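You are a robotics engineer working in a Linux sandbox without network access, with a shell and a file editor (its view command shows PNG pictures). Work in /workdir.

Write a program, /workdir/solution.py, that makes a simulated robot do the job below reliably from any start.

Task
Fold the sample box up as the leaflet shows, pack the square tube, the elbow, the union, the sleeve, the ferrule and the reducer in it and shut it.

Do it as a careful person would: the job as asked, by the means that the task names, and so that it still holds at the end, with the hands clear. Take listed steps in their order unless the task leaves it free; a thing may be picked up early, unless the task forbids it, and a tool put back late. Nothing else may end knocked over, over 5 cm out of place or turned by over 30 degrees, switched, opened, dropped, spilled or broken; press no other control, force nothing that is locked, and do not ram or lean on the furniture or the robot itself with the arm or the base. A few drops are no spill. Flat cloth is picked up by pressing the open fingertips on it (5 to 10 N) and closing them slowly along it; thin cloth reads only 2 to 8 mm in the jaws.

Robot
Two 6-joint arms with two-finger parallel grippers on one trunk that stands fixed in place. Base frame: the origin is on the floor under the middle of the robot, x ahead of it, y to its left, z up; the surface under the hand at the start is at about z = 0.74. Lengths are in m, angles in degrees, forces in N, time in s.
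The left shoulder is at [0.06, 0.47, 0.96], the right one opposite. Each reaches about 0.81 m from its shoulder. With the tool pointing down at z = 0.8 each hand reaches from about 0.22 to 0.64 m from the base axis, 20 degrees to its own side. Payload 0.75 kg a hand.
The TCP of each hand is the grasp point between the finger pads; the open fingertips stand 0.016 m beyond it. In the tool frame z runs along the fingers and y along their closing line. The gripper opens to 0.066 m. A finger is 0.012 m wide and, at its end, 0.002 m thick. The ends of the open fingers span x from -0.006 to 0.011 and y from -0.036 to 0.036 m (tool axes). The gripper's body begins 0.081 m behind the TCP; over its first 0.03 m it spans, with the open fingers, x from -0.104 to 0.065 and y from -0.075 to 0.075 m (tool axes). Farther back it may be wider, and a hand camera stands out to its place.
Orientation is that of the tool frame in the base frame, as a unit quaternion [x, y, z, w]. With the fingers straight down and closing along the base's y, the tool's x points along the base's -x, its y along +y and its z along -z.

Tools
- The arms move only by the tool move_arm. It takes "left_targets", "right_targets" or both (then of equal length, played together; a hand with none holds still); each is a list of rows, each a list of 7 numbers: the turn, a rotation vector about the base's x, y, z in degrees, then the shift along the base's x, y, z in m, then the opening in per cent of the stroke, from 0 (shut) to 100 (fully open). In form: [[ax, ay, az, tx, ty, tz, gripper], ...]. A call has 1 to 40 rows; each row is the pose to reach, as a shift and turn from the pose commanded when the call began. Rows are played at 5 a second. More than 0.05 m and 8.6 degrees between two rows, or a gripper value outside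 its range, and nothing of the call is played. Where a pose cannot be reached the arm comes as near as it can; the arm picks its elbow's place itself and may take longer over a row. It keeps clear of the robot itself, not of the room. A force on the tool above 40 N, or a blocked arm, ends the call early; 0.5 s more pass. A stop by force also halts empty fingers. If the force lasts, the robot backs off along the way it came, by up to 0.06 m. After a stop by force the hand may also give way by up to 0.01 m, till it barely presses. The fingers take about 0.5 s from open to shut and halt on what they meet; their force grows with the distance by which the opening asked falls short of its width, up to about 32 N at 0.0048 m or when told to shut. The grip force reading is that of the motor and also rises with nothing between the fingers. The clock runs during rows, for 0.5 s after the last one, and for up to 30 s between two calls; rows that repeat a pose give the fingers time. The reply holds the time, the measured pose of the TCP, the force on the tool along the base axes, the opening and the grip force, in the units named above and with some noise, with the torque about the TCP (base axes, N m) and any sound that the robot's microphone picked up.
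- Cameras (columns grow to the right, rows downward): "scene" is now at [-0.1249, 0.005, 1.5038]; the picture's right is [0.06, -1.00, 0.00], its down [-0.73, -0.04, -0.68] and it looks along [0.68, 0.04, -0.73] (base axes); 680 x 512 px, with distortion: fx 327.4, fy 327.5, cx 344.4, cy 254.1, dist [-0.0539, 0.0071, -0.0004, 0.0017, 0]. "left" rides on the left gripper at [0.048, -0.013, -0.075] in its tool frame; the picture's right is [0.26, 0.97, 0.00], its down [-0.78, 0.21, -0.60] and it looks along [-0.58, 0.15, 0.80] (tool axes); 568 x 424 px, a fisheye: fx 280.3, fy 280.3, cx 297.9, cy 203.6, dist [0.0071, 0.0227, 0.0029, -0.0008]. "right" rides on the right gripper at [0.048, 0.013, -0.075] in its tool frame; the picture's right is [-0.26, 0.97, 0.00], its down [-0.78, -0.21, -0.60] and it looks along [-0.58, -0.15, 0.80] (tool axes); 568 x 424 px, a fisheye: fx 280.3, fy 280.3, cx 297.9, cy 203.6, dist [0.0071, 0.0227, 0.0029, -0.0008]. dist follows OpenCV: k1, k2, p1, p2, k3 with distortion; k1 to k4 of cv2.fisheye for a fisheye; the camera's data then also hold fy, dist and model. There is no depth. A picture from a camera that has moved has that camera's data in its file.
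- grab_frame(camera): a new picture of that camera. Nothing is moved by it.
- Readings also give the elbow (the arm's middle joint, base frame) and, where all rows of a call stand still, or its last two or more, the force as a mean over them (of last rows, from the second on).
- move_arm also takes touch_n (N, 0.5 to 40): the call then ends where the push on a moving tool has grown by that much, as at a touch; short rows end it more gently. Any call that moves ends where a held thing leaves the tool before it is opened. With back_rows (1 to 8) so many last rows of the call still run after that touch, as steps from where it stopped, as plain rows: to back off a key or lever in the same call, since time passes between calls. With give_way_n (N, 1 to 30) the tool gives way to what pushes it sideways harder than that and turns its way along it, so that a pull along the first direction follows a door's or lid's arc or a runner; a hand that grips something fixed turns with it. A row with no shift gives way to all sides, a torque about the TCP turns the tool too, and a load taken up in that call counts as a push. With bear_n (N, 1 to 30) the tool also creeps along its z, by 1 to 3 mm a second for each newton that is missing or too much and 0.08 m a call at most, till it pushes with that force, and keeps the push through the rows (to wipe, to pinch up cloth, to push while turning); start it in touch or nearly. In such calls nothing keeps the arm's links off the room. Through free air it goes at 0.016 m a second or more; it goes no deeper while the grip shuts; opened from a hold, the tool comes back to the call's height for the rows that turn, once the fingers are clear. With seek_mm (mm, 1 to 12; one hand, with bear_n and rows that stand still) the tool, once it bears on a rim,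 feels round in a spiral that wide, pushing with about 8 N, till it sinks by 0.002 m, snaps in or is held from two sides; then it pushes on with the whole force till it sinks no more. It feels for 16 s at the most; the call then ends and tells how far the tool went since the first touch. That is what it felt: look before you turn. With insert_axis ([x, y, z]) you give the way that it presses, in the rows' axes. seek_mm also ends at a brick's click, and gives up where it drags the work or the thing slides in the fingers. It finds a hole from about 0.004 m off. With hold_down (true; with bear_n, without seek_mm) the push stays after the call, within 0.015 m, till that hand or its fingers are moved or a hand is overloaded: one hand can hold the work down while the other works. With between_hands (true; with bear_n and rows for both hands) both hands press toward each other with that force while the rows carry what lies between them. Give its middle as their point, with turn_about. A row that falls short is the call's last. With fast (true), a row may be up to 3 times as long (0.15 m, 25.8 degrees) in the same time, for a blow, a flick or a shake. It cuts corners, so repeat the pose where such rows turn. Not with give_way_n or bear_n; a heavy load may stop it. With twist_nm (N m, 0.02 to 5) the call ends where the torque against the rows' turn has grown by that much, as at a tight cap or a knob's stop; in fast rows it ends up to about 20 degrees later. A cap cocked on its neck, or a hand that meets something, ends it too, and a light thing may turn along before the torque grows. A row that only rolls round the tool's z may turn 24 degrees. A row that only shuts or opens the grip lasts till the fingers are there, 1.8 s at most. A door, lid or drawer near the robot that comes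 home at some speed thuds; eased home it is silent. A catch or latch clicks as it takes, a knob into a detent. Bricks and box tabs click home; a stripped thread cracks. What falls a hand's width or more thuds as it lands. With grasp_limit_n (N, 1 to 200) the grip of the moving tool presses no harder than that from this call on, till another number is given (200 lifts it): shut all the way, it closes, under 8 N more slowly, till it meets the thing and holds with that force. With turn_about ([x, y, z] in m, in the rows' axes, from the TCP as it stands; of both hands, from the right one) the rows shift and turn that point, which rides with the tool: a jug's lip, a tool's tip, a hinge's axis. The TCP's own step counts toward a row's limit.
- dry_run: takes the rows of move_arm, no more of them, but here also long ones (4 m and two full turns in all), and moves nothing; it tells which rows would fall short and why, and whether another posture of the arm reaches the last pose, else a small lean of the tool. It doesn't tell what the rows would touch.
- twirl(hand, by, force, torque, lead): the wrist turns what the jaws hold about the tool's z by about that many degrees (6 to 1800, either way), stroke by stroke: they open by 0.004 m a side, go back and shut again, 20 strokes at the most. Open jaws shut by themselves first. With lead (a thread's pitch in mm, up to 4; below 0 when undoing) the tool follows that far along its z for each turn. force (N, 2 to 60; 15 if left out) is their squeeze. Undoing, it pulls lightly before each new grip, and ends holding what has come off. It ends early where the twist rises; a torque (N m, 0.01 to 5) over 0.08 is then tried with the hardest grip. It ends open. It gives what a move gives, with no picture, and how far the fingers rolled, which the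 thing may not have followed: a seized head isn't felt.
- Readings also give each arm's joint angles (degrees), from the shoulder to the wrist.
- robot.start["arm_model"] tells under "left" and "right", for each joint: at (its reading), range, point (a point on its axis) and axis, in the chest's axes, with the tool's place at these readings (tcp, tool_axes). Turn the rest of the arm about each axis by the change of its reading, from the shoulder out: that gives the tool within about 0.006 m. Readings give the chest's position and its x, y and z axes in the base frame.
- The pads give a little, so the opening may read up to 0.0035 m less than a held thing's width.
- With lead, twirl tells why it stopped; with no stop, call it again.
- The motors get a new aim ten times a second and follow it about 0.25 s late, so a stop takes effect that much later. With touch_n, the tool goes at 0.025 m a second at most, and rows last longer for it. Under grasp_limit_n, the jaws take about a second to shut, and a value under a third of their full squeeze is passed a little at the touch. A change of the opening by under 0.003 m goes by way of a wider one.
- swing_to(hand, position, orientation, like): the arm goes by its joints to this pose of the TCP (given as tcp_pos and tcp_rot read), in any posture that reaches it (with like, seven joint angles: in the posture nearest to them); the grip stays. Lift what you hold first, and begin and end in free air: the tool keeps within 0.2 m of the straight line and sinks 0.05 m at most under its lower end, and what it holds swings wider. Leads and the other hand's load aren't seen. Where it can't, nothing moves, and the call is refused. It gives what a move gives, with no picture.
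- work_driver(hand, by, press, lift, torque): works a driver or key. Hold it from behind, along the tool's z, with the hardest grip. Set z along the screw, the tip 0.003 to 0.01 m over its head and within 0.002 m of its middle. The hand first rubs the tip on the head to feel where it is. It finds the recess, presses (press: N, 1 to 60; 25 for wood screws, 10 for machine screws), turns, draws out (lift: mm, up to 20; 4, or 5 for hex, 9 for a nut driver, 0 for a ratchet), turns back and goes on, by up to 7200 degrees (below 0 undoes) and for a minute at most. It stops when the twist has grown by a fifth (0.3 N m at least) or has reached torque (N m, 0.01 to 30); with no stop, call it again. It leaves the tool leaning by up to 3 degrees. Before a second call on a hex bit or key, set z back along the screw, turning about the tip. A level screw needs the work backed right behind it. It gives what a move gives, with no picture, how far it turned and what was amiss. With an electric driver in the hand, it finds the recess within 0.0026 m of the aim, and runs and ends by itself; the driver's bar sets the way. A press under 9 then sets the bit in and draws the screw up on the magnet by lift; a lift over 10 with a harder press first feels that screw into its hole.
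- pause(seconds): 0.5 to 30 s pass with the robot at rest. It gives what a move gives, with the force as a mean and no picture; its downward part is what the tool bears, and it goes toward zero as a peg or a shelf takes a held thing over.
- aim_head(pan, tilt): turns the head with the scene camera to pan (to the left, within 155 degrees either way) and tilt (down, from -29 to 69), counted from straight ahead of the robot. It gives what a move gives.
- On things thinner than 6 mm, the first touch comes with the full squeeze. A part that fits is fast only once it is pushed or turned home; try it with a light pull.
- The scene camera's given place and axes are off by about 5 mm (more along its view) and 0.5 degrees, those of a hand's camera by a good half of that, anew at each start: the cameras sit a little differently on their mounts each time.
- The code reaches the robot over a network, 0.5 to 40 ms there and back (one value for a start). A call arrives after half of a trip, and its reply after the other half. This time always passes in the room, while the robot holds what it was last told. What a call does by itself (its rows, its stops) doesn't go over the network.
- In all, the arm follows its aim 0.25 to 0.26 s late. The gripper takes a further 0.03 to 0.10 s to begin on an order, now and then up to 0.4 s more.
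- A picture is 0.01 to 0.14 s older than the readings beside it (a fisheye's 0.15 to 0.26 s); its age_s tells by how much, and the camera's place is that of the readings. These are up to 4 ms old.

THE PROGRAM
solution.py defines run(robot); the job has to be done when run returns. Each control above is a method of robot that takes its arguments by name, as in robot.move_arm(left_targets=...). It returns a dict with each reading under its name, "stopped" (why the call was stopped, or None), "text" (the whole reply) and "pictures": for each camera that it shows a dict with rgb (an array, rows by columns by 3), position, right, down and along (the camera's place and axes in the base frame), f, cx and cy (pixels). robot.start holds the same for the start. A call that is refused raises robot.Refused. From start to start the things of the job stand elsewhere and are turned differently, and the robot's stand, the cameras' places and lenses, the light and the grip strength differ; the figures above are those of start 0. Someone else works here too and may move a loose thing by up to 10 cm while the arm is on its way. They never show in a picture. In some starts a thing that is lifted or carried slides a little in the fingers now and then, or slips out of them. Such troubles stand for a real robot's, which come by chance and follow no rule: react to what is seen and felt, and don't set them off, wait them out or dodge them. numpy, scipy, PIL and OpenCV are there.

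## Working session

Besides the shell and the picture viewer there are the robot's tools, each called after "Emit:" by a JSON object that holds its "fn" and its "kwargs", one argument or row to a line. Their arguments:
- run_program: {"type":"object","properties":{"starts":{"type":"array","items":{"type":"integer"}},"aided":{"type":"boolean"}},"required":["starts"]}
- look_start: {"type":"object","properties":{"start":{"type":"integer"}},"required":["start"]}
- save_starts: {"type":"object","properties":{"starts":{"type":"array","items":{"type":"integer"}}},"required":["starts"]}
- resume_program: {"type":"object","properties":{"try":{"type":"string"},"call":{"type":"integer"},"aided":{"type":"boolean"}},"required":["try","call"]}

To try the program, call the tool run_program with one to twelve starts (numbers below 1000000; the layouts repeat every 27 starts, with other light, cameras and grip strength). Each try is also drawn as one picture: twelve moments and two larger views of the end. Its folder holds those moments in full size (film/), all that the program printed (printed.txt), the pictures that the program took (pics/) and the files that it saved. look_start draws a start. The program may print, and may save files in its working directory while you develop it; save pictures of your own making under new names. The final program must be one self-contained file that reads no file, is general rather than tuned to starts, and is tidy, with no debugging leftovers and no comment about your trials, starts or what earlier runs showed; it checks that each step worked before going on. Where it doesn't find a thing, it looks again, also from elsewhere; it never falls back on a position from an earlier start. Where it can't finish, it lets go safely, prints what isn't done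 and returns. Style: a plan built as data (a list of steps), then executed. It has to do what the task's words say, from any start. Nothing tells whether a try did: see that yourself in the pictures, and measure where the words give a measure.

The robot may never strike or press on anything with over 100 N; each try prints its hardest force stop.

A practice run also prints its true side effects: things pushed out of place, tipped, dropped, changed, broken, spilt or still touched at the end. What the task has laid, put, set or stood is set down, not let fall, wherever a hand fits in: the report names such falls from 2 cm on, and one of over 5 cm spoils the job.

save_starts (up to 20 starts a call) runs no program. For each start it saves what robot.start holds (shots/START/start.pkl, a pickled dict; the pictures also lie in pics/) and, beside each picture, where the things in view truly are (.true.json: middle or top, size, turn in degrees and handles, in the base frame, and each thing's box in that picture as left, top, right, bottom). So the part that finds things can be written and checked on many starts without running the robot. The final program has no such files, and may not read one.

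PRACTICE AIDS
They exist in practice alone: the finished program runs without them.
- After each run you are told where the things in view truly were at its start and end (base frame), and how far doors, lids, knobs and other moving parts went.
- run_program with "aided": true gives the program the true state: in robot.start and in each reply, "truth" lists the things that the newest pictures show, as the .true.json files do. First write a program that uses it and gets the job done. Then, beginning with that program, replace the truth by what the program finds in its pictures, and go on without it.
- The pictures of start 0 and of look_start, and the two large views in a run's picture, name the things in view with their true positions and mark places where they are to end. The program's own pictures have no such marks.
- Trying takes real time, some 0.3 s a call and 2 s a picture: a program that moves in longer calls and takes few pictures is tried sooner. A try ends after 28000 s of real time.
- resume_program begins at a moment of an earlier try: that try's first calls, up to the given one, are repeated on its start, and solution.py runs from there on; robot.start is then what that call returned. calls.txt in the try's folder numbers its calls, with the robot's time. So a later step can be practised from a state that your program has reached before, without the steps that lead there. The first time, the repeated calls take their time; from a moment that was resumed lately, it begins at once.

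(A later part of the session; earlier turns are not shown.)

Emit:
{"fn": "run_program", "kwargs": {
  "starts": [1026,123,124,26,2000,2001,2002,2003,2004,2005,2006,2007],
  "aided": true
}}

```text
start 1026: the program ran to its end; ended at 991 s after 498 calls; force stops 0; side effects: none; picture: runs/098_start1026/film.png
truly, at the start (base frame, m): sample box middle [0.427, -0.007, 0.741], turned 45.0 degrees; square tube middle [0.364, 0.471, 0.75], turned 99.0 degrees; sample box inside top [0.426, -0.006, 0.742], turned 45.0 degrees; elbow middle [0.533, 0.265, 0.752], turned -130.0 degrees; union middle [0.372, 0.302, 0.755], turned 70.0 degrees; sleeve middle [0.295, -0.196, 0.75], turned 131.0 degrees; ferrule middle [0.484, -0.36, 0.751], turned -45.0 degrees; reducer middle [0.404, -0.33, 0.755], turned 157.0 degrees; sample box right lid wing middle [0.367, 0.221, 0.741], turned to 0.0 degrees (shut 90.0, open 0.0); sample box right back ear middle [0.446, 0.155, 0.741], turned to 0.0 degrees (shut 90.0, open 0.0); sample box lid middle [0.286, 0.134, 0.741], turned to -0.0 degrees (shut 90.0, open 0.0); sample box left front ear middle [0.408, -0.169, 0.741], turned to -0.0 degrees (shut 90.0, open 0.0); sample box back wall middle [0.355, 0.065, 0.741], turned to -0.0 degrees (shut 90.0, open 0.0); sample box left side middle [0.336, -0.098, 0.741], turned to 0.0 degrees (shut 90.0, open 0.0); sample box lid flap middle [0.219, 0.201, 0.741], turned to 0.0 degrees (shut 90.0, open 0.0); sample box right side middle [0.518, 0.083, 0.741], turned to -0.0 degrees (shut 90.0, open 0.0)
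truly, at the end (base frame, m): sample box middle [0.346, 0.001, 0.741], turned 0.0 degrees; sample box inside top [0.346, 0.002, 0.742], turned 0.0 degrees
truly, parts that move: sample box right lid wing turns from 90 (shut) to 0 (open) degrees: 0 at the start, 0 to 172 on the way, 91.3 at the end; sample box right back ear turns from 90 (shut) to 0 (open) degrees: 0 at the start, -79.5 to 172 on the way, 90.3 at the end; sample box lid turns from 90 (shut) to 0 (open) degrees: -0 at the start, -0.7 to 93.3 on the way, 93.3 at the end; sample box left front ear turns from 90 (shut) to 0 (open) degrees: -0 at the start, -58.7 to 171.8 on the way, 89.6 at the end; sample box back wall turns from 90 (shut) to 0 (open) degrees: -0 at the start, -1.2 to 90.5 on the way, 87.9 at the end; sample box left side turns from 90 (shut) to 0 (open) degrees: 0 at the start, 0 to 160.6 on the way, 89.6 at the end; sample box lid flap turns from 90 (shut) to 0 (open) degrees: 0 at the start, 0 to 121.5 on the way, 86.6 at the end; sample box right side turns from 90 (shut) to 0 (open) degrees: -0 at the start, -0 to 163.7 on the way, 89.6 at the end
mode 0
DONE t 983.7

start 123: the program ran to its end; ended at 1068 s after 544 calls; force stops 1, the hardest at 40 N; side effects: none; picture: runs/098_start123/film.png
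truly, at the start (base frame, m): sample box middle [0.449, 0.083, 0.741], turned 171.0 degrees; square tube middle [0.616, 0.314, 0.75], turned 2.0 degrees; sample box inside top [0.449, 0.082, 0.742], turned 171.0 degrees; elbow middle [0.519, 0.295, 0.752], turned -149.0 degrees; union middle [0.322, 0.311, 0.755], turned 49.0 degrees; sleeve middle [0.307, -0.27, 0.75], turned 156.0 degrees; ferrule middle [0.446, -0.365, 0.751], turned -124.0 degrees; reducer middle [0.53, -0.291, 0.755], turned -19.0 degrees; sample box right lid wing middle [0.301, -0.1, 0.741], turned to 0.0 degrees (shut 90.0, open 0.0); sample box lid middle [0.418, -0.114, 0.741], turned to -0.0 degrees (shut 90.0, open 0.0); sample box lid flap middle [0.404, -0.207, 0.741], turned to -0.0 degrees (shut 90.0, open 0.0); sample box right back ear middle [0.307, 0.003, 0.741], turned to 0.0 degrees (shut 90.0, open 0.0); sample box back wall middle [0.433, -0.017, 0.741], turned to -0.0 degrees (shut 90.0, open 0.0); sample box right side middle [0.322, 0.103, 0.741], turned to 0.0 degrees (shut 90.0, open 0.0); sample box right front ear middle [0.338, 0.203, 0.741], turned to -0.0 degrees (shut 90.0, open 0.0); sample box left lid wing middle [0.535, -0.136, 0.741], turned to 0.0 degrees (shut 90.0, open 0.0)
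truly, at the end (base frame, m): sample box middle [0.345, 0.001, 0.741], turned -179.0 degrees; sample box inside top [0.345, 0.0, 0.742], turned -179.0 degrees
truly, parts that move: sample box right lid wing turns from 90 (shut) to 0 (open) degrees: 0 at the start, 0 to 172 on the way, 91.6 at the end; sample box lid turns from 90 (shut) to 0 (open) degrees: -0 at the start, -0.9 to 93.6 on the way, 93.6 at the end; sample box lid flap turns from 90 (shut) to 0 (open) degrees: -0 at the start, -0 to 121.9 on the way, 86.3 at the end; sample box right back ear turns from 90 (shut) to 0 (open) degrees: 0 at the start, -69.4 to 172 on the way, 89.5 at the end; sample box back wall turns from 90 (shut) to 0 (open) degrees: -0 at the start, -1.5 to 90.5 on the way, 87.9 at the end; sample box right side turns from 90 (shut) to 0 (open) degrees: 0 at the start, 0 to 160.7 on the way, 89.6 at the end; sample box right front ear turns from 90 (shut) to 0 (open) degrees: -0 at the start, -58.3 to 172 on the way, 89.6 at the end; sample box left lid wing turns from 90 (shut) to 0 (open) degrees: 0 at the start, 0 to 172 on the way, 91.2 at the end
mode 0
roll the front wall over the ears: stopped in row 1 (right hand): the force on the tool passed its limit at 40 N (the readings are from after the stop); the commanded pose is now the measured one
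DONE t 1060.3

start 124: the program ran to its end; ended at 1066 s after 535 calls; force stops 0; side effects: none; picture: runs/098_start124/film.png
truly, at the start (base frame, m): sample box middle [0.395, 0.043, 0.741], turned -178.0 degrees; square tube middle [0.353, 0.344, 0.75], turned -90.0 degrees; sample box inside top [0.395, 0.042, 0.742], turned -178.0 degrees; elbow middle [0.528, 0.306, 0.752], turned -105.0 degrees; union middle [0.55, 0.446, 0.755], turned -179.0 degrees; sleeve middle [0.49, -0.416, 0.75], turned -154.0 degrees; ferrule middle [0.627, -0.251, 0.751], turned 78.0 degrees; reducer middle [0.672, -0.334, 0.755], turned 78.0 degrees; sample box right front ear middle [0.263, 0.14, 0.741], turned to -0.0 degrees (shut 90.0, open 0.0); sample box front wall middle [0.391, 0.145, 0.741], turned to -0.0 degrees (shut 90.0, open 0.0); sample box wall top middle [0.39, 0.174, 0.741], turned to -0.0 degrees (shut 90.0, open 0.0); sample box inner wall middle [0.389, 0.203, 0.741], turned to -0.0 degrees (shut 90.0, open 0.0); sample box right side middle [0.267, 0.038, 0.741], turned to 0.0 degrees (shut 90.0, open 0.0); sample box right back ear middle [0.271, -0.063, 0.741], turned to 0.0 degrees (shut 90.0, open 0.0); sample box left front ear middle [0.519, 0.149, 0.741], turned to -0.0 degrees (shut 90.0, open 0.0); sample box right lid wing middle [0.284, -0.165, 0.741], turned to 0.0 degrees (shut 90.0, open 0.0)
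truly, at the end (base frame, m): sample box middle [0.352, -0.003, 0.741], turned 179.0 degrees; sample box inside top [0.352, -0.005, 0.742], turned 179.0 degrees
truly, parts that move: sample box right front ear turns from 90 (shut) to 0 (open) degrees: -0 at the start, -58.3 to 171.8 on the way, 89.6 at the end; sample box front wall turns from 90 (shut) to 0 (open) degrees: -0 at the start, -0.1 to 90.5 on the way, 89.5 at the end; sample box wall top turns from 90 (shut) to 0 (open) degrees: -0 at the start, -0.2 to 158.3 on the way, 96.9 at the end; sample box inner wall turns from 90 (shut) to 0 (open) degrees: -0 at the start, -0 to 108 on the way, 83.1 at the end; sample box right side turns from 90 (shut) to 0 (open) degrees: 0 at the start, 0 to 160.8 on the way, 89.8 at the end; sample box right back ear turns from 90 (shut) to 0 (open) degrees: 0 at the start, -69.8 to 172 on the way, 90.1 at the end; sample box left front ear turns from 90 (shut) to 0 (open) degrees: -0 at the start, -73.1 to 172 on the way, 89.6 at the end; sample box right lid wing turns from 90 (shut) to 0 (open) degrees: 0 at the start, 0 to 172 on the way, 91.5 at the end
mode 1
DONE t 322.7
DONE t 366.7
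DONE t 439.2
DONE t 493.3
DONE t 572.7
DONE t 1058.2

start 26: the program ran to its end; ended at 947 s after 472 calls; force stops 0; side effects: none; picture: runs/098_start26/film.png
truly, at the start (base frame, m): sample box middle [0.439, -0.064, 0.741], turned 173.0 degrees; square tube middle [0.371, 0.415, 0.75], turned -145.0 degrees; sample box inside top [0.439, -0.065, 0.742], turned 173.0 degrees; elbow middle [0.419, 0.255, 0.752], turned -100.0 degrees; union middle [0.333, 0.186, 0.755], turned -42.0 degrees; sleeve middle [0.486, -0.471, 0.75], turned -96.0 degrees; ferrule middle [0.294, -0.448, 0.751], turned 114.0 degrees; reducer middle [0.405, -0.431, 0.755], turned 156.0 degrees; sample box right front ear middle [0.325, 0.053, 0.741], turned to -0.0 degrees (shut 90.0, open 0.0); sample box wall top middle [0.456, 0.066, 0.741], turned to -0.0 degrees (shut 90.0, open 0.0); sample box inner wall middle [0.459, 0.095, 0.741], turned to -0.0 degrees (shut 90.0, open 0.0); sample box front wall middle [0.452, 0.037, 0.741], turned to -0.0 degrees (shut 90.0, open 0.0); sample box right side middle [0.312, -0.048, 0.741], turned to 0.0 degrees (shut 90.0, open 0.0); sample box lid middle [0.413, -0.262, 0.741], turned to 0.0 degrees (shut 90.0, open 0.0); sample box lid flap middle [0.401, -0.355, 0.741], turned to -0.0 degrees (shut 90.0, open 0.0); sample box back wall middle [0.426, -0.165, 0.741], turned to -0.0 degrees (shut 90.0, open 0.0)
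truly, at the end (base frame, m): sample box middle [0.356, -0.003, 0.741], turned 179.0 degrees; sample box inside top [0.356, -0.004, 0.742], turned 179.0 degrees
truly, parts that move: sample box right front ear turns from 90 (shut) to 0 (open) degrees: -0 at the start, -59.1 to 172 on the way, 89.6 at the end; sample box wall top turns from 90 (shut) to 0 (open) degrees: -0 at the start, -0.2 to 158.6 on the way, 96.9 at the end; sample box inner wall turns from 90 (shut) to 0 (open) degrees: -0 at the start, -0 to 107.5 on the way, 83.2 at the end; sample box front wall turns from 90 (shut) to 0 (open) degrees: -0 at the start, -0.1 to 90.5 on the way, 89.6 at the end; sample box right side turns from 90 (shut) to 0 (open) degrees: 0 at the start, 0 to 160.9 on the way, 89.9 at the end; sample box lid turns from 90 (shut) to 0 (open) degrees: 0 at the start, -1.3 to 93.3 on the way, 93.3 at the end; sample box lid flap turns from 90 (shut) to 0 (open) degrees: -0 at the start, -0 to 121.7 on the way, 85.6 at the end; sample box back wall turns from 90 (shut) to 0 (open) degrees: -0 at the start, -0.2 to 90.5 on the way, 87.9 at the end
mode 2
DONE t 939.4

start 2000: the program ran to its end; ended at 981 s after 483 calls; force stops 0; side effects: none; picture: runs/098_start2000/film.png
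truly, at the start (base frame, m): sample box middle [0.426, 0.021, 0.741], turned 173.0 degrees; square tube middle [0.651, 0.369, 0.75], turned -138.0 degrees; sample box inside top [0.426, 0.02, 0.742], turned 173.0 degrees; elbow middle [0.546, 0.326, 0.752], turned -113.0 degrees; union middle [0.682, 0.211, 0.755], turned 12.0 degrees; sleeve middle [0.641, -0.43, 0.75], turned -112.0 degrees; ferrule middle [0.501, -0.42, 0.751], turned 22.0 degrees; reducer middle [0.627, -0.342, 0.755], turned -126.0 degrees; sample box lid middle [0.402, -0.177, 0.741], turned to -0.0 degrees (shut 90.0, open 0.0); sample box lid flap middle [0.391, -0.27, 0.741], turned to 0.0 degrees (shut 90.0, open 0.0); sample box right front ear middle [0.311, 0.138, 0.741], turned to -0.0 degrees (shut 90.0, open 0.0); sample box right lid wing middle [0.284, -0.166, 0.741], turned to 0.0 degrees (shut 90.0, open 0.0); sample box right side middle [0.299, 0.037, 0.741], turned to -0.0 degrees (shut 90.0, open 0.0); sample box front wall middle [0.438, 0.123, 0.741], turned to -0.0 degrees (shut 90.0, open 0.0); sample box back wall middle [0.414, -0.079, 0.741], turned to -0.0 degrees (shut 90.0, open 0.0); sample box wall top middle [0.442, 0.152, 0.741], turned to -0.0 degrees (shut 90.0, open 0.0)
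truly, at the end (base frame, m): sample box middle [0.366, 0.002, 0.741], turned -179.0 degrees; sample box inside top [0.366, 0.001, 0.742], turned -179.0 degrees
truly, parts that move: sample box lid turns from 90 (shut) to 0 (open) degrees: -0 at the start, -0.8 to 93.2 on the way, 93.2 at the end; sample box lid flap turns from 90 (shut) to 0 (open) degrees: 0 at the start, 0 to 122.4 on the way, 86.7 at the end; sample box right front ear turns from 90 (shut) to 0 (open) degrees: -0 at the start, -59.1 to 172 on the way, 89.6 at the end; sample box right lid wing turns from 90 (shut) to 0 (open) degrees: 0 at the start, 0 to 172 on the way, 92 at the end; sample box right side turns from 90 (shut) to 0 (open) degrees: -0 at the start, -0 to 160.9 on the way, 89.7 at the end; sample box front wall turns from 90 (shut) to 0 (open) degrees: -0 at the start, -0.1 to 90.5 on the way, 89.5 at the end; sample box back wall turns from 90 (shut) to 0 (open) degrees: -0 at the start, -0.3 to 90.5 on the way, 87.8 at the end; sample box wall top turns from 90 (shut) to 0 (open) degrees: -0 at the start, -0.2 to 158.4 on the way, 96.1 at the end
mode 2
DONE t 973.4

start 2001: the program ran to its end; ended at 952 s after 469 calls; force stops 0; side effects: none; picture: runs/098_start2001/film.png
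truly, at the start (base frame, m): sample box middle [0.443, 0.098, 0.741], turned 11.0 degrees; square tube middle [0.651, 0.381, 0.75], turned 151.0 degrees; sample box inside top [0.443, 0.099, 0.742], turned 11.0 degrees; elbow middle [0.448, 0.454, 0.752], turned -78.0 degrees; union middle [0.348, 0.52, 0.755], turned 55.0 degrees; sleeve middle [0.277, -0.285, 0.75], turned -152.0 degrees; ferrule middle [0.446, -0.407, 0.751], turned -154.0 degrees; reducer middle [0.372, -0.261, 0.755], turned -138.0 degrees; sample box left front ear middle [0.337, -0.026, 0.741], turned to -0.0 degrees (shut 90.0, open 0.0); sample box wall top middle [0.468, -0.031, 0.741], turned to -0.0 degrees (shut 90.0, open 0.0); sample box inner wall middle [0.473, -0.059, 0.741], turned to -0.0 degrees (shut 90.0, open 0.0); sample box front wall middle [0.462, -0.002, 0.741], turned to -0.0 degrees (shut 90.0, open 0.0); sample box left side middle [0.317, 0.074, 0.741], turned to 0.0 degrees (shut 90.0, open 0.0); sample box lid middle [0.405, 0.294, 0.741], turned to 0.0 degrees (shut 90.0, open 0.0); sample box lid flap middle [0.387, 0.386, 0.741], turned to -0.0 degrees (shut 90.0, open 0.0); sample box back wall middle [0.424, 0.198, 0.741], turned to -0.0 degrees (shut 90.0, open 0.0)
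truly, at the end (base frame, m): sample box middle [0.356, -0.001, 0.741], turned 0.0 degrees; sample box inside top [0.356, 0.0, 0.742], turned 0.0 degrees
truly, parts that move: sample box left front ear turns from 90 (shut) to 0 (open) degrees: -0 at the start, -59.3 to 172 on the way, 89.6 at the end; sample box wall top turns from 90 (shut) to 0 (open) degrees: -0 at the start, -0.1 to 158.5 on the way, 96.6 at the end; sample box inner wall turns from 90 (shut) to 0 (open) degrees: -0 at the start, -0.2 to 105.9 on the way, 82.6 at the end; sample box front wall turns from 90 (shut) to 0 (open) degrees: -0 at the start, -0.1 to 90.5 on the way, 89.5 at the end; sample box left side turns from 90 (shut) to 0 (open) degrees: 0 at the start, 0 to 160.8 on the way, 89.8 at the end; sample box lid turns from 90 (shut) to 0 (open) degrees: 0 at the start, -1 to 93.1 on the way, 93.1 at the end; sample box lid flap turns from 90 (shut) to 0 (open) degrees: -0 at the start, -0 to 123.9 on the way, 86.8 at the end; sample box back wall turns from 90 (shut) to 0 (open) degrees: -0 at the start, -1.1 to 90.5 on the way, 87.9 at the end
mode 0
DONE t 944.5

start 2002: the program ran to its end; ended at 1076 s after 524 calls; force stops 0; side effects: none; picture: runs/098_start2002/film.png
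truly, at the start (base frame, m): sample box middle [0.388, -0.128, 0.741], turned -18.0 degrees; square tube middle [0.321, 0.377, 0.75], turned -11.0 degrees; sample box inside top [0.388, -0.126, 0.742], turned -18.0 degrees; elbow middle [0.501, 0.41, 0.752], turned -137.0 degrees; union middle [0.388, 0.264, 0.755], turned 91.0 degrees; sleeve middle [0.706, -0.376, 0.75], turned 7.0 degrees; ferrule middle [0.628, -0.284, 0.751], turned -80.0 degrees; reducer middle [0.386, -0.457, 0.755], turned -156.0 degrees; sample box left lid wing middle [0.34, 0.103, 0.741], turned to 0.0 degrees (shut 90.0, open 0.0); sample box front wall middle [0.356, -0.224, 0.741], turned to -0.0 degrees (shut 90.0, open 0.0); sample box wall top middle [0.347, -0.252, 0.741], turned to -0.0 degrees (shut 90.0, open 0.0); sample box inner wall middle [0.337, -0.279, 0.741], turned to -0.0 degrees (shut 90.0, open 0.0); sample box left back ear middle [0.299, 0.009, 0.741], turned to 0.0 degrees (shut 90.0, open 0.0); sample box lid middle [0.451, 0.062, 0.741], turned to 0.0 degrees (shut 90.0, open 0.0); sample box left front ear middle [0.235, -0.184, 0.741], turned to -0.0 degrees (shut 90.0, open 0.0); sample box right front ear middle [0.477, -0.264, 0.741], turned to -0.0 degrees (shut 90.0, open 0.0)
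truly, at the end (base frame, m): sample box middle [0.348, 0.003, 0.741], turned -1.0 degrees; sample box inside top [0.348, 0.004, 0.742], turned -1.0 degrees
truly, parts that move: sample box left lid wing turns from 90 (shut) to 0 (open) degrees: 0 at the start, 0 to 172 on the way, 91.2 at the end; sample box front wall turns from 90 (shut) to 0 (open) degrees: -0 at the start, -0.1 to 90.5 on the way, 89.5 at the end; sample box wall top turns from 90 (shut) to 0 (open) degrees: -0 at the start, -0.2 to 158.5 on the way, 96.9 at the end; sample box inner wall turns from 90 (shut) to 0 (open) degrees: -0 at the start, -0 to 107.8 on the way, 82.3 at the end; sample box left back ear turns from 90 (shut) to 0 (open) degrees: 0 at the start, -69.4 to 170 on the way, 89.8 at the end; sample box lid turns from 90 (shut) to 0 (open) degrees: 0 at the start, -0.8 to 92.9 on the way, 92.9 at the end; sample box left front ear turns from 90 (shut) to 0 (open) degrees: -0 at the start, -58.8 to 170.1 on the way, 89.6 at the end; sample box right front ear turns from 90 (shut) to 0 (open) degrees: -0 at the start, -68.6 to 172 on the way, 89.6 at the end
mode 1
DONE t 322.3
DONE t 369.1
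DONE t 441.8
DONE t 496.9
DONE t 578.3
DONE t 1068.7

start 2003: the program ran to its end; ended at 944 s after 458 calls; force stops 0; side effects: none; picture: runs/098_start2003/film.png
truly, at the start (base frame, m): sample box middle [0.403, 0.021, 0.741], turned 157.0 degrees; square tube middle [0.324, 0.448, 0.75], turned -87.0 degrees; sample box inside top [0.403, 0.019, 0.742], turned 157.0 degrees; elbow middle [0.387, 0.34, 0.752], turned -139.0 degrees; union middle [0.609, 0.312, 0.755], turned 28.0 degrees; sleeve middle [0.571, -0.245, 0.75], turned 154.0 degrees; ferrule middle [0.384, -0.401, 0.751], turned -20.0 degrees; reducer middle [0.312, -0.253, 0.757], turned -94.0 degrees; sample box right front ear middle [0.324, 0.164, 0.741], turned to -0.0 degrees (shut 90.0, open 0.0); sample box back wall middle [0.364, -0.073, 0.741], turned to 0.0 degrees (shut 90.0, open 0.0); sample box lid middle [0.326, -0.164, 0.741], turned to -0.0 degrees (shut 90.0, open 0.0); sample box inner wall middle [0.465, 0.168, 0.741], turned to -0.0 degrees (shut 90.0, open 0.0); sample box wall top middle [0.454, 0.142, 0.741], turned to -0.0 degrees (shut 90.0, open 0.0); sample box front wall middle [0.442, 0.114, 0.741], turned to -0.0 degrees (shut 90.0, open 0.0); sample box right lid wing middle [0.215, -0.121, 0.741], turned to 0.0 degrees (shut 90.0, open 0.0); sample box right back ear middle [0.246, -0.023, 0.741], turned to 0.0 degrees (shut 90.0, open 0.0)
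truly, at the end (base frame, m): sample box middle [0.351, -0.002, 0.741], turned 179.0 degrees; sample box inside top [0.351, -0.004, 0.742], turned 179.0 degrees
truly, parts that move: sample box right front ear turns from 90 (shut) to 0 (open) degrees: -0 at the start, -58 to 170 on the way, 89.6 at the end; sample box back wall turns from 90 (shut) to 0 (open) degrees: 0 at the start, -0.3 to 90.5 on the way, 88.1 at the end; sample box lid turns from 90 (shut) to 0 (open) degrees: -0 at the start, -1.3 to 93.1 on the way, 93.1 at the end; sample box inner wall turns from 90 (shut) to 0 (open) degrees: -0 at the start, -0 to 107 on the way, 83.8 at the end; sample box wall top turns from 90 (shut) to 0 (open) degrees: -0 at the start, -0.2 to 158.4 on the way, 95.6 at the end; sample box front wall turns from 90 (shut) to 0 (open) degrees: -0 at the start, -0.1 to 90.5 on the way, 89.5 at the end; sample box right lid wing turns from 90 (shut) to 0 (open) degrees: 0 at the start, 0 to 172 on the way, 91.8 at the end; sample box right back ear turns from 90 (shut) to 0 (open) degrees: 0 at the start, -68 to 172 on the way, 90.1 at the end
mode 2
DONE t 936.4

start 2004: the program ran to its end; ended at 1005 s after 497 calls; force stops 0; side effects: none; picture: runs/098_start2004/film.png
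truly, at the start (base frame, m): sample box middle [0.393, 0.18, 0.741], turned -177.0 degrees; square tube middle [0.331, 0.595, 0.75], turned -160.0 degrees; sample box inside top [0.393, 0.179, 0.742], turned -177.0 degrees; elbow middle [0.509, 0.374, 0.752], turned -118.0 degrees; union middle [0.657, 0.447, 0.755], turned -131.0 degrees; sleeve middle [0.337, -0.199, 0.75], turned 36.0 degrees; ferrule middle [0.582, -0.318, 0.751], turned -67.0 degrees; reducer middle [0.51, -0.222, 0.755], turned -10.0 degrees; sample box lid flap middle [0.408, -0.113, 0.741], turned to -0.0 degrees (shut 90.0, open 0.0); sample box right lid wing middle [0.285, -0.029, 0.741], turned to 0.0 degrees (shut 90.0, open 0.0); sample box lid middle [0.403, -0.019, 0.741], turned to 0.0 degrees (shut 90.0, open 0.0); sample box front wall middle [0.387, 0.282, 0.741], turned to -0.0 degrees (shut 90.0, open 0.0); sample box back wall middle [0.398, 0.079, 0.741], turned to -0.0 degrees (shut 90.0, open 0.0); sample box wall top middle [0.386, 0.311, 0.741], turned to -0.0 degrees (shut 90.0, open 0.0); sample box right back ear middle [0.271, 0.072, 0.741], turned to 0.0 degrees (shut 90.0, open 0.0); sample box right front ear middle [0.26, 0.275, 0.741], turned to -0.0 degrees (shut 90.0, open 0.0)
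truly, at the end (base frame, m): sample box middle [0.35, 0.001, 0.741], turned -179.0 degrees; sample box inside top [0.35, 0.0, 0.742], turned -179.0 degrees
truly, parts that move: sample box lid flap turns from 90 (shut) to 0 (open) degrees: -0 at the start, -0 to 122.9 on the way, 86.5 at the end; sample box right lid wing turns from 90 (shut) to 0 (open) degrees: 0 at the start, 0 to 172 on the way, 91.7 at the end; sample box lid turns from 90 (shut) to 0 (open) degrees: 0 at the start, -1 to 93.4 on the way, 93.4 at the end; sample box front wall turns from 90 (shut) to 0 (open) degrees: -0 at the start, -0.1 to 90.6 on the way, 89.5 at the end; sample box back wall turns from 90 (shut) to 0 (open) degrees: -0 at the start, -0.2 to 90.5 on the way, 87.9 at the end; sample box wall top turns from 90 (shut) to 0 (open) degrees: -0 at the start, -0.2 to 158 on the way, 96.1 at the end; sample box right back ear turns from 90 (shut) to 0 (open) degrees: 0 at the start, -68.8 to 172 on the way, 89.9 at the end; sample box right front ear turns from 90 (shut) to 0 (open) degrees: -0 at the start, -57.5 to 172 on the way, 89.6 at the end
mode 0
DONE t 997.6

start 2005: the program ran to its end; ended at 1041 s after 517 calls; force stops 0; side effects: none; picture: runs/098_start2005/film.png
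truly, at the start (base frame, m): sample box middle [0.442, 0.01, 0.741], turned 180.0 degrees; square tube middle [0.298, 0.448, 0.75], turned -30.0 degrees; sample box inside top [0.442, 0.009, 0.742], turned 180.0 degrees; elbow middle [0.475, 0.386, 0.752], turned -103.0 degrees; union middle [0.596, 0.264, 0.755], turned 92.0 degrees; sleeve middle [0.518, -0.3, 0.752], turned 121.0 degrees; ferrule middle [0.389, -0.353, 0.751], turned -144.0 degrees; reducer middle [0.466, -0.507, 0.755], turned -48.0 degrees; sample box right lid wing middle [0.323, -0.193, 0.741], turned to -0.0 degrees (shut 90.0, open 0.0); sample box right back ear middle [0.314, -0.091, 0.741], turned to -0.0 degrees (shut 90.0, open 0.0); sample box right front ear middle [0.315, 0.112, 0.741], turned to -0.0 degrees (shut 90.0, open 0.0); sample box lid middle [0.441, -0.19, 0.741], turned to 0.0 degrees (shut 90.0, open 0.0); sample box front wall middle [0.442, 0.111, 0.741], turned to -0.0 degrees (shut 90.0, open 0.0); sample box wall top middle [0.442, 0.141, 0.741], turned to -0.0 degrees (shut 90.0, open 0.0); sample box right side middle [0.314, 0.01, 0.741], turned to -0.0 degrees (shut 90.0, open 0.0); sample box back wall middle [0.442, -0.092, 0.741], turned to -0.0 degrees (shut 90.0, open 0.0)
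truly, at the end (base frame, m): sample box middle [0.355, 0.0, 0.741], turned 180.0 degrees; sample box inside top [0.355, -0.001, 0.742], turned 180.0 degrees
truly, parts that move: sample box right lid wing turns from 90 (shut) to 0 (open) degrees: -0 at the start, -0 to 172 on the way, 91.5 at the end; sample box right back ear turns from 90 (shut) to 0 (open) degrees: -0 at the start, -69.6 to 172 on the way, 90.1 at the end; sample box right front ear turns from 90 (shut) to 0 (open) degrees: -0 at the start, -58.1 to 172 on the way, 89.6 at the end; sample box lid turns from 90 (shut) to 0 (open) degrees: 0 at the start, -1.1 to 93.7 on the way, 93.7 at the end; sample box front wall turns from 90 (shut) to 0 (open) degrees: -0 at the start, -0.1 to 90.5 on the way, 89.5 at the end; sample box wall top turns from 90 (shut) to 0 (open) degrees: -0 at the start, -0.2 to 158.6 on the way, 96.4 at the end; sample box right side turns from 90 (shut) to 0 (open) degrees: -0 at the start, -0 to 160.7 on the way, 89.8 at the end; sample box back wall turns from 90 (shut) to 0 (open) degrees: -0 at the start, -0.3 to 90.5 on the way, 87.9 at the end
mode 1
DONE t 320.5
DONE t 366.4
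DONE t 438.9
DONE t 492.8
DONE t 571.3
DONE t 1033.9

start 2006: the program ran to its end; ended at 971 s after 482 calls; force stops 0; side effects: none; picture: runs/098_start2006/film.png
truly, at the start (base frame, m): sample box middle [0.429, 0.031, 0.741], turned 175.0 degrees; square tube middle [0.294, 0.31, 0.75], turned 0.0 degrees; sample box inside top [0.429, 0.029, 0.742], turned 175.0 degrees; elbow middle [0.42, 0.313, 0.752], turned -93.0 degrees; union middle [0.554, 0.246, 0.755], turned 142.0 degrees; sleeve middle [0.282, -0.325, 0.75], turned -101.0 degrees; ferrule middle [0.353, -0.358, 0.751], turned -85.0 degrees; reducer middle [0.647, -0.349, 0.755], turned 81.0 degrees; sample box inner wall middle [0.444, 0.19, 0.741], turned to -0.0 degrees (shut 90.0, open 0.0); sample box wall top middle [0.441, 0.161, 0.741], turned to -0.0 degrees (shut 90.0, open 0.0); sample box right front ear middle [0.312, 0.143, 0.741], turned to -0.0 degrees (shut 90.0, open 0.0); sample box front wall middle [0.439, 0.132, 0.741], turned to -0.0 degrees (shut 90.0, open 0.0); sample box right side middle [0.302, 0.042, 0.741], turned to 0.0 degrees (shut 90.0, open 0.0); sample box right lid wing middle [0.293, -0.161, 0.741], turned to 0.0 degrees (shut 90.0, open 0.0); sample box right back ear middle [0.293, -0.058, 0.741], turned to 0.0 degrees (shut 90.0, open 0.0); sample box lid middle [0.411, -0.168, 0.741], turned to 0.0 degrees (shut 90.0, open 0.0)
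truly, at the end (base frame, m): sample box middle [0.347, -0.004, 0.741], turned -180.0 degrees; sample box inside top [0.347, -0.006, 0.742], turned -180.0 degrees
truly, parts that move: sample box inner wall turns from 90 (shut) to 0 (open) degrees: -0 at the start, -0 to 106.7 on the way, 83.4 at the end; sample box wall top turns from 90 (shut) to 0 (open) degrees: -0 at the start, -0.2 to 158 on the way, 96.8 at the end; sample box right front ear turns from 90 (shut) to 0 (open) degrees: -0 at the start, -59 to 171.6 on the way, 89.6 at the end; sample box front wall turns from 90 (shut) to 0 (open) degrees: -0 at the start, -0.1 to 90.4 on the way, 89.6 at the end; sample box right side turns from 90 (shut) to 0 (open) degrees: 0 at the start, 0 to 161.1 on the way, 90.2 at the end; sample box right lid wing turns from 90 (shut) to 0 (open) degrees: 0 at the start, 0 to 172 on the way, 91.6 at the end; sample box right back ear turns from 90 (shut) to 0 (open) degrees: 0 at the start, -70.8 to 172 on the way, 90.2 at the end; sample box lid turns from 90 (shut) to 0 (open) degrees: 0 at the start, -1.1 to 93.6 on the way, 93.6 at the end
mode 2
DONE t 963.7

start 2007: the program ran to its end; ended at 1040 s after 536 calls; force stops 0; side effects: none; picture: runs/098_start2007/film.png
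truly, at the start (base frame, m): sample box middle [0.415, 0.087, 0.741], turned 151.0 degrees; square tube middle [0.484, 0.297, 0.751], turned -168.0 degrees; sample box inside top [0.414, 0.086, 0.742], turned 151.0 degrees; elbow middle [0.502, 0.389, 0.752], turned -116.0 degrees; union middle [0.291, 0.39, 0.755], turned 6.0 degrees; sleeve middle [0.43, -0.368, 0.75], turned -90.0 degrees; ferrule middle [0.687, -0.41, 0.751], turned -78.0 degrees; reducer middle [0.362, -0.328, 0.755], turned -70.0 degrees; sample box front wall middle [0.465, 0.176, 0.741], turned to -0.0 degrees (shut 90.0, open 0.0); sample box right side middle [0.303, 0.15, 0.741], turned to 0.0 degrees (shut 90.0, open 0.0); sample box right front ear middle [0.353, 0.238, 0.741], turned to -0.0 degrees (shut 90.0, open 0.0); sample box wall top middle [0.479, 0.201, 0.741], turned to -0.0 degrees (shut 90.0, open 0.0); sample box inner wall middle [0.493, 0.226, 0.741], turned to -0.0 degrees (shut 90.0, open 0.0); sample box back wall middle [0.365, -0.002, 0.741], turned to -0.0 degrees (shut 90.0, open 0.0); sample box right back ear middle [0.254, 0.062, 0.741], turned to 0.0 degrees (shut 90.0, open 0.0); sample box left side middle [0.526, 0.024, 0.741], turned to -0.0 degrees (shut 90.0, open 0.0)
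truly, at the end (base frame, m): sample box middle [0.352, -0.002, 0.741], turned -178.0 degrees; square tube middle [0.304, -0.011, 0.752], turned 58.0 degrees; sample box inside top [0.352, -0.003, 0.742], turned -178.0 degrees; elbow middle [0.358, 0.021, 0.754], turned -156.0 degrees; union middle [0.413, 0.018, 0.757], turned -152.0 degrees; sleeve middle [0.36, -0.043, 0.752], turned -29.0 degrees; ferrule middle [0.413, -0.03, 0.753], turned 0.0 degrees; reducer middle [0.315, -0.045, 0.766], turned 21.0 degrees; sample box lid flap middle [0.359, -0.235, 0.877], turned to 56.1 degrees (shut 90.0, open 0.0); sample box right lid wing middle [0.26, -0.172, 0.831], turned to 92.6 degrees (shut 90.0, open 0.0); sample box lid middle [0.357, -0.179, 0.812], turned to 5.1 degrees (shut 90.0, open 0.0); sample box left lid wing middle [0.454, -0.167, 0.831], turned to 91.5 degrees (shut 90.0, open 0.0)
truly, parts that move: sample box front wall turns from 90 (shut) to 0 (open) degrees: -0 at the start, -0.1 to 90.5 on the way, 89.6 at the end; sample box right side turns from 90 (shut) to 0 (open) degrees: 0 at the start, 0 to 160.6 on the way, 89.4 at the end; sample box right front ear turns from 90 (shut) to 0 (open) degrees: -0 at the start, -58.6 to 171.9 on the way, 89.6 at the end; sample box wall top turns from 90 (shut) to 0 (open) degrees: -0 at the start, -0.1 to 158.5 on the way, 73.9 at the end; sample box inner wall turns from 90 (shut) to 0 (open) degrees: -0 at the start, -0 to 124.8 on the way, 104.1 at the end; sample box back wall turns from 90 (shut) to 0 (open) degrees: -0 at the start, -2.1 to 31.8 on the way, 31.6 at the end; sample box right back ear turns from 90 (shut) to 0 (open) degrees: 0 at the start, -69.2 to 172 on the way, 90.1 at the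 end; sample box left side turns from 90 (shut) to 0 (open) degrees: -0 at the start, -0 to 163.9 on the way, 89.4 at the end
mode 0
pack the reducer: the reducer is not where it should be
pack the reducer: the reducer cannot be set aside
pack the reducer: the reducer is not where it should be
pack the reducer: the reducer is not where it should be
NOT DONE pack the reducer
```

```bash
cd /workdir; cut -c1-260 runs/098_start2007/log.txt; ls runs/098_start2007/ | grep part | tr '\n' ' '; cat /tmp/p1.py; sed -n 1,213p src/f_parts.py
```

```text
0 27 
1 29 <29 squ 0.74 e6 elb 1.14 e8 uni 1.17 e4 sle 1.20 e5 fer 1.15 e8 red 1.54 e4>
2 56 (31 sle 1.25 d1 e5) g31 g31 (38 sle 1.25 d1 e5) (40 red 1.44 d0 e5) g40 g40 (47 red 1.55 d3 e5) (49 squ 0.92 d3 e3) g19 g19 (56 squ 0.91 d0 e3)
3 109 S [62 0.87 moved 6 7] S [68 0.90] S [74 0.87] S [80 0.88] L L [109 0.92 Lside 90 Lfe -37 Lbe -40]
4 150 S [115 0.90 Lfe -37/-36] S [121 0.89] L L [150 0.92 Rside 89 Rfe -30/-29 Rbe -34/-35]
5 167 S [156 0.88] [167 0.90 Lfe 91]
6 177 [177 0.89 Rfe 92/91 Rbe -27/-25]
7 187 [187 0.89 Lbe 90]
8 197 [197 0.90 Rbe 88/90]
9 221 [210 0.90 front 14/15] [221 0.88 front 7/7 top 51/54]
10 231 [231 0.89 top 81/85]
  [247 move_arm] stopped in row 2 (left hand): the held thing left the tool
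11 287 [236 0.83 Rside 86/86 Lside 85/85 Lfe 92/90 Lbe 90/91] REFUSED rocks 7 clicks 0 [287 0.87 front 90/88 top 66/82 inner 85/66]
12 339 S [293 0.81] L L L L [339 0.89 moved 13 8 Lwing 92/92]
13 381 S [345 0.81] S [351 0.83] L L [381 0.90 Rwing 93/93]
14 407 [395 0.89 flap 15/18] [407 0.87 flap 52/56]
15 439 S [413 0.76] S [419 0.78] [430 0.84 inner 74/100 back 19 lid -1/-1] [439 0.87 back 33 lid 4/5]
16 441 <441 squ 0.81 e5 elb 1.24 e7 uni 1.32 e4 sle 1.23 e5 fer 1.25 e8 red 1.71 e5>
17 450 (443 squ 0.96 d2 e4) g19 g19 (450 squ 1.20 d3 e3)
18 459 (452 elb 1.39 d1 e7) g23 g23 (459 elb 0.96 d2 e6)
19 468 (461 uni 1.45 d2 e2) g34 g34 (468 uni 0.74 d2 e4)
20 480 (470 sle 1.20 d2 e5) g32 g32 (480 sle 0.82 d2 e2)
21 489 (482 fer 1.22 d1 e8) g24 g24 (489 fer 0.76 d2 e2)
22 498 (491 red 1.50 d1 e4) g41 g41 (498 red 0.27 d13 e23 tilt41)
22 513 [502 0.88] <513 red 0.75 e350 tilt41>
22 524 [517 0.87] <522 red 0.68 e318 tilt41> (524 red -0.06 d44 e355 tilt41)
22 535 [528 0.86] <533 red 0.67 e282 tilt41> (535 red -0.04 d56 e231 tilt41)
 535 
 536 
part031.pkl part038.pkl part040.pkl part047.pkl part049.pkl part056.pkl part443.pkl part450.pkl part452.pkl part459.pkl part461.pkl part468.pkl part470.pkl part480.pkl part482.pkl part489.pkl part491.pkl part498.pkl part524.pkl part535.pkl import sys,pickle,glob
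exec(open('/workdir/tools/lib.py').read())
ims=[]
for f in sys.argv[1:]:
    d=pickle.load(open(f,'rb')); p=d['pic']; rgb=cv2.imdecode(np.frombuffer(p['png'],np.uint8),1)
    ims.append(rgb[::-1,::-1])
while len(ims)%2: ims.append(ims[0]*0)
Image.fromarray(np.vstack([np.hstack(ims[i:i+2]) for i in range(0,len(ims),2)])).save('/tmp/a.png')


# ---------------------------------------------------------------- the parts

def ring(centre, axis, radius, corners=24, phase=0.0):
    """The corners of a regular polygon round an axis that is level or upright."""
    first = X if abs(axis[2]) > 0.9 else np.cross(Z, axis)
    angles = np.radians(phase + np.arange(corners) * 360 / corners)[:, None]
    return np.add(centre, radius * (first * np.cos(angles) + np.cross(axis, first) * np.sin(angles)))


def turned(*profile):
    """The rings of an upright round part, from pairs of height and radius."""
    return [ring(Z * height, Z, radius) for height, radius in profile]


def bent_pipe(bend, socket):
    stations = [(-45, -socket), (-45, -socket / 2), *((angle, 0) for angle in range(-45, 46, 15)), (45, socket / 2), (45, socket)]
    return [ring(bend * (Y + heading(angle - 90)) + heading(angle) * more + Z * 0.012, heading(angle), 0.0115, 16)
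            for angle, more in stations]


LEANS = (0, 7, 14, 21, 29, 37, 45, 52)
SKEWS = (0, -15, 15, -30, 30)


class Grip:
    """A place to grip a part, with y along the jaws' closing line: how the hand may lean there, by which angles
    the closing jaws may turn the part, and what speaks against it."""

    def __init__(self, x=0.0, y=0.0, yaw=0.0, leans=LEANS, skews=(0,), cost=0.0):
        self.pose, self.leans, self.skews, self.cost = frame((x, y, 0)) @ turn(Z, yaw), leans, skews, cost


# The tube is taken by its end only where its middle is out of reach.
TUBE_GRIPS = [Grip(skews=SKEWS), Grip(-0.033, leans=LEANS[-2:], skews=SKEWS, cost=10)]
# The elbow is best taken by a straight end: in its bend a finger can get wedged.
ELBOW_GRIPS = ([Grip(0.024 * end, 0.013, 90 - 45 * end + yaw, leans) for end in (-1, 1) for yaw, leans in ((180, LEANS), (0, LEANS[:3]))]
               + [Grip(yaw=yaw, skews=SKEWS, cost=25) for yaw in (0, 180)])


class Kind:
    """A kind of part. Its frame lies on the table under its middle.

    rings are cross sections that span its shape; after a turn by period it looks the same (0 if it is round).
    The jaws meet its width with the fingertips at height. Each colour of its palette is given like PLAIN's.
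    It shows the colour of its mark on each of the marked sets of rings.
    """

    def __init__(self, rings, period, width, height, palette, mark=None, marked=(), grips=None):
        self.rings, self.period, self.width, self.height, self.palette = rings, period, width, height, palette
        self.points, self.mark, self.marked = np.vstack(rings), mark or palette[0], marked
        self.grips = grips or [Grip(skews=SKEWS if period else (0,))]

    def pieces(self, pose):
        """The part as convex pieces, each given by its corners."""
        return [apply(pose, np.vstack(pair)) for pair in zip(self.rings, self.rings[1:])]

    def opening(self, spare):
        return min(self.width + spare, STROKE)

    def yaws(self, step):
        return np.arange(0, self.period or 1, step)


def square(x):
    return ring((x, 0, 0.01), X, 0.0141, 4, 45)


# Colours against the table's: log red/green, log green/blue, log brightness, and how far each may stray.
PLAIN = [((0, 0, -0.08), (0.05, 0.06, 0.22)), ((0.18, 0.23, -0.15), (0.05, 0.06, 0.4))]
SURE = 0.62
BORE = ((0.03, 0.05, -2.3), (0.2, 0.25, 0.8))
KINDS = {
    "square tube": Kind([square(x) for x in np.linspace(-0.04, 0.04, 17)], 180, 0.02, 0.005,
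                        [((0.85, 0.05, -0.7), (0.38, 0.14, 0.7)), ((0, -0.03, 0.25), (0.06, 0.06, 0.3)), ((0, -0.04, -0.6), (0.06, 0.06, 0.35))],
                        None, [np.vstack([square(x), square(x * 0.88)]) for x in (-0.04, 0.04)], TUBE_GRIPS),
    "elbow": Kind(bent_pipe(0.027, 0.017), 360, 0.024, 0.004, [((0.5, 0.38, -0.55), (0.14, 0.14, 0.6))], grips=ELBOW_GRIPS),
    "union": Kind([ring((x, 0, 0.015), X, *((0.0173, 6) if abs(x) < 0.0075 else (0.0105, 16)))
                   for x in (-0.022, -0.015, -0.008, -0.007, 0, 0.007, 0.008, 0.015, 0.022)], 180, 0.034, 0.006,
                  [((0.02, 0.21, -0.5), (0.05, 0.08, 0.6)), ((0, 0.05, 0.45), (0.05, 0.08, 0.2))]),
    "sleeve": Kind(turned((0, 0.0165), (0.01, 0.0165), (0.02, 0.0165)), 0, 0.033, 0.005,
                   [((0.18, 0.45, -0.75), (0.07, 0.15, 0.4)), ((0.1, 0.25, -1.8), (0.1, 0.15, 0.6))]),
    "ferrule": Kind(turned((0, 0.0252), (0.003, 0.0252), (0.0075, 0.0127), (0.0215, 0.0127)), 0, 0.0254, 0.01,
                    [((0, -0.03, -0.6), (0.05, 0.06, 0.3))], BORE, turned((0.0215, 0.008))),
    "reducer": Kind(turned((0, 0.0212), (0.006, 0.0212), (0.015, 0.0173), (0.024, 0.0134), (0.03, 0.0134)), 0, 0.042, 0.002,
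                    [((0, -0.03, -1.4), (0.06, 0.09, 0.3)), ((0, 0, -2.3), (0.15, 0.2, 0.7))]),
}


def find_table(picture):
    """The corners of the table's top as far as the arms work on it: the near right one and the far left one."""
    def edge(first, way, length, beside, otherwise):
        steps = np.arange(0, length, 0.004)
        places = np.array([*first, TABLE]) + steps[:, None] * way + np.linspace(-1, 1, 61)[:, None, None] * beside
        light = picture.sample(picture.light, picture.project(places))
        drops = np.flatnonzero(np.median(light[:, :-2] - light[:, 2:], 0) > 0.12)
        return np.abs(first @ way[:2] + steps[drops[0] + 1]) if len(drops) else otherwise

    return np.array([(edge((0.36, 0), -X, 0.16, 0.5 * Y, 0.22), -edge((0.45, -0.45), -Y, 0.33, 0.12 * X, 0.6)),
                     (0.8, edge((0.45, 0.45), Y, 0.33, 0.12 * X, 0.6))])


class TopView:
    """A square of a picture laid out as seen from above, with its colours taken against those of the table."""

    def __init__(self, picture, centre, half, cell, height=0.01):
        self.eye, self.cell, self.level = picture.pose[:3, 3], cell, TABLE + height
        steps = np.arange(-int(half / cell), int(half / cell) + 1) * cell
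        self.places = np.stack(np.broadcast_arrays(centre[0] + steps[:, None], centre[1] + steps, self.level), -1)
        pixels = picture.project(self.places)
        self.colours = np.stack([picture.sample(layer, pixels) for layer in picture.colours], -1).astype(np.float32)
        light, shown = self.colours[..., 2], picture.sample(picture.hidden, pixels, 1.0) < 0.5
        ground = np.where(shown, light, np.median(light[shown]) if shown.any() else 0).astype(np.float32)
        light -= cv2.resize(median_filter(cv2.resize(ground, None, fx=cell / 0.01, fy=cell / 0.01), 13), light.shape)
        self.edges = edge_field(self.colours * np.float32([2, 2, 1]), 0.05)

    def likeness(self, palette):
        return np.max([np.exp(-0.5 * (((self.colours - colour) / stray) ** 2).sum(-1)) for colour, stray in palette], 0)

    def template(self, kind, pose):
        """The part's area less its surroundings, its marks and the edges that it shows."""
        reach = int(0.058 / self.cell)

        def shadow(pieces):
            mask = np.zeros((2 * reach + 1,) * 2, np.uint8)
            for piece in pieces:
                sight = piece - self.eye
                spots = (self.eye + sight * ((self.level - self.eye[2]) / sight[:, 2:]) - pose[:3, 3]) / self.cell + reach
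                cv2.fillConvexPoly(mask, cv2.convexHull(np.round(spots[:, 1::-1] * 16).astype(np.int32)), 1, shift=4)
            return gaussian_filter(mask.astype(np.float32), 0.8)

        area = shadow(kind.pieces(pose))
        rim = gaussian_filter(area, 0.005 / self.cell) * (1 - area)
        marks = shadow([apply(pose, piece) for piece in kind.marked]) if kind.marked else area
        edges = edge_field(area[..., None], 0.3) + (0 if kind.period else edge_field(shadow([apply(pose, kind.rings[-1])])[..., None], 0.3))
        return np.dstack([0.8 * area / area.sum() - 0.6 * rim / rim.sum(), 0.4 * (len(kind.marked) or 1) * (marks / marks.sum() - rim / rim.sum()),
                          0.6 * edges / np.linalg.norm(edges, axis=2).sum()])

    def match(self, kind, yaws, allowed):
        """The score and pose of the best fit of a part, among these turns and the allowed places."""
        image = np.dstack([self.likeness(kind.palette) - self.likeness(PLAIN), self.likeness([kind.mark]), self.edges]).astype(np.float32)
        middle, best = self.places[len(image) // 2, len(image) // 2] * (1, 1, 0) + Z * TABLE, (-np.inf, None)
        for yaw in yaws:
            template = self.template(kind, frame(middle) @ turn(Z, yaw)).astype(np.float32)
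            scores = cv2.matchTemplate(cv2.copyMakeBorder(image, *[len(template) // 2] * 4, cv2.BORDER_REPLICATE), template, cv2.TM_CCORR)
            scores = np.where(allowed, scores, -9)
            spot = np.unravel_index(scores.argmax(), scores.shape)
            if scores[spot] > best[0]:
                best = (scores[spot], frame([*self.places[spot][:2], TABLE]) @ turn(Z, yaw))
        return best

    def within(self, place, distance):
        return np.linalg.norm(self.places[..., :2] - place[:2], axis=2) < distance


def edge_field(image, soft):
    """Strength (up to 1) and doubled direction of the edges in an image of several layers."""
    down, right = np.gradient(image, axis=(0, 1))
    return np.stack([(down * down - right * right).sum(-1), 2 * (down * right).sum(-1)], -1) / (
        (down * down + right * right).sum(-1, keepdims=True) + soft ** 2)


def refine_part(picture, kind, pose, distance):
    """Fits a part closely within some distance of a pose. Gives the score and the pose."""
    fine = 0.0008 if picture.fisheye else 0.0015
    for cell, span, yaws in ((0.002, distance, kind.yaws(15)), (fine, 0.008, np.linspace(-12, 12, 9) if kind.period else [0])):
        view = TopView(picture, pose[:3, 3], span + 0.07, cell)
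        score, pose = view.match(kind, np.add(yaws, bearing(pose[:3, 0])), view.within(pose[:3, 3], span))
    return score, pose


def search_table(picture, names, table):
    """Looks for parts all over the table. Gives what it sees as score, pose and name."""
    sights = []
    for view in (TopView(picture, (0.5, y), 0.4, 0.003) for y in (-0.36, 0.36)):
        for name in names:
            allowed = ((view.places[..., :2] > table[0] + 0.008) & (view.places[..., :2] < table[1] - 0.008)).all(2)
            for _ in range(2):
                score, pose = view.match(KINDS[name], KINDS[name].yaws(30), allowed)
                allowed = allowed & ~view.within(pose[:3, 3], 0.04)
                if score > 0.25:
                    sights.append((*refine_part(picture, KINDS[name], pose, 0.012), name))
    return sights


def best_sights(sights, known=()):
    """The pose of each part that was seen for sure, no two of them in one place."""
    found = dict(known)
    for score, pose, name in sorted(sights, key=lambda sight: -sight[0]):
        if score > SURE and name not in found and all(apart(pose, other)[0] > 0.028 for other in found.values()):
            found[name] = pose
    return found


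class Ground:
    """For a few levels over the table, maps of the distance to the nearest thing that is higher than that."""

    LEVELS, CELL, LOW = np.array([0.003, 0.01, 0.018, 0.026, 0.034]), 0.002, np.array([0.0, -0.8])

    def __init__(self, pieces):
        heights = np.zeros((500, 800), np.float32)
        for piece in sorted(pieces, key=lambda piece: piece[:, 2].max()):
            outline = cv2.convexHull(np.round((piece[:, :2] - self.LOW)[:, ::-1] / self.CELL * 16).astype(np.int32))
            cv2.fillConvexPoly(heights, outline, float(piece[:, 2].max() - TABLE), shift=4)
        self.maps = np.array([cv2.distanceTransform(np.uint8(heights <= level), cv2.DIST_L2, 5) for level in self.LEVELS])

    def room(self, points):
        """How far each set of points keeps from all that stands here. Points above the box's walls are free."""
        cells = np.clip(np.round((points[..., :2] - self.LOW) / self.CELL).astype(int), 0, np.array(self.maps.shape[1:]) - 1)
        height = points[..., 2] - TABLE
        level = np.maximum(np.searchsorted(self.LEVELS, height - 0.002) - 1, 0)
        return np.where(height < 0.058, self.maps[level, cells[..., 0], cells[..., 1]] * self.CELL, 1).min(-1)
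```

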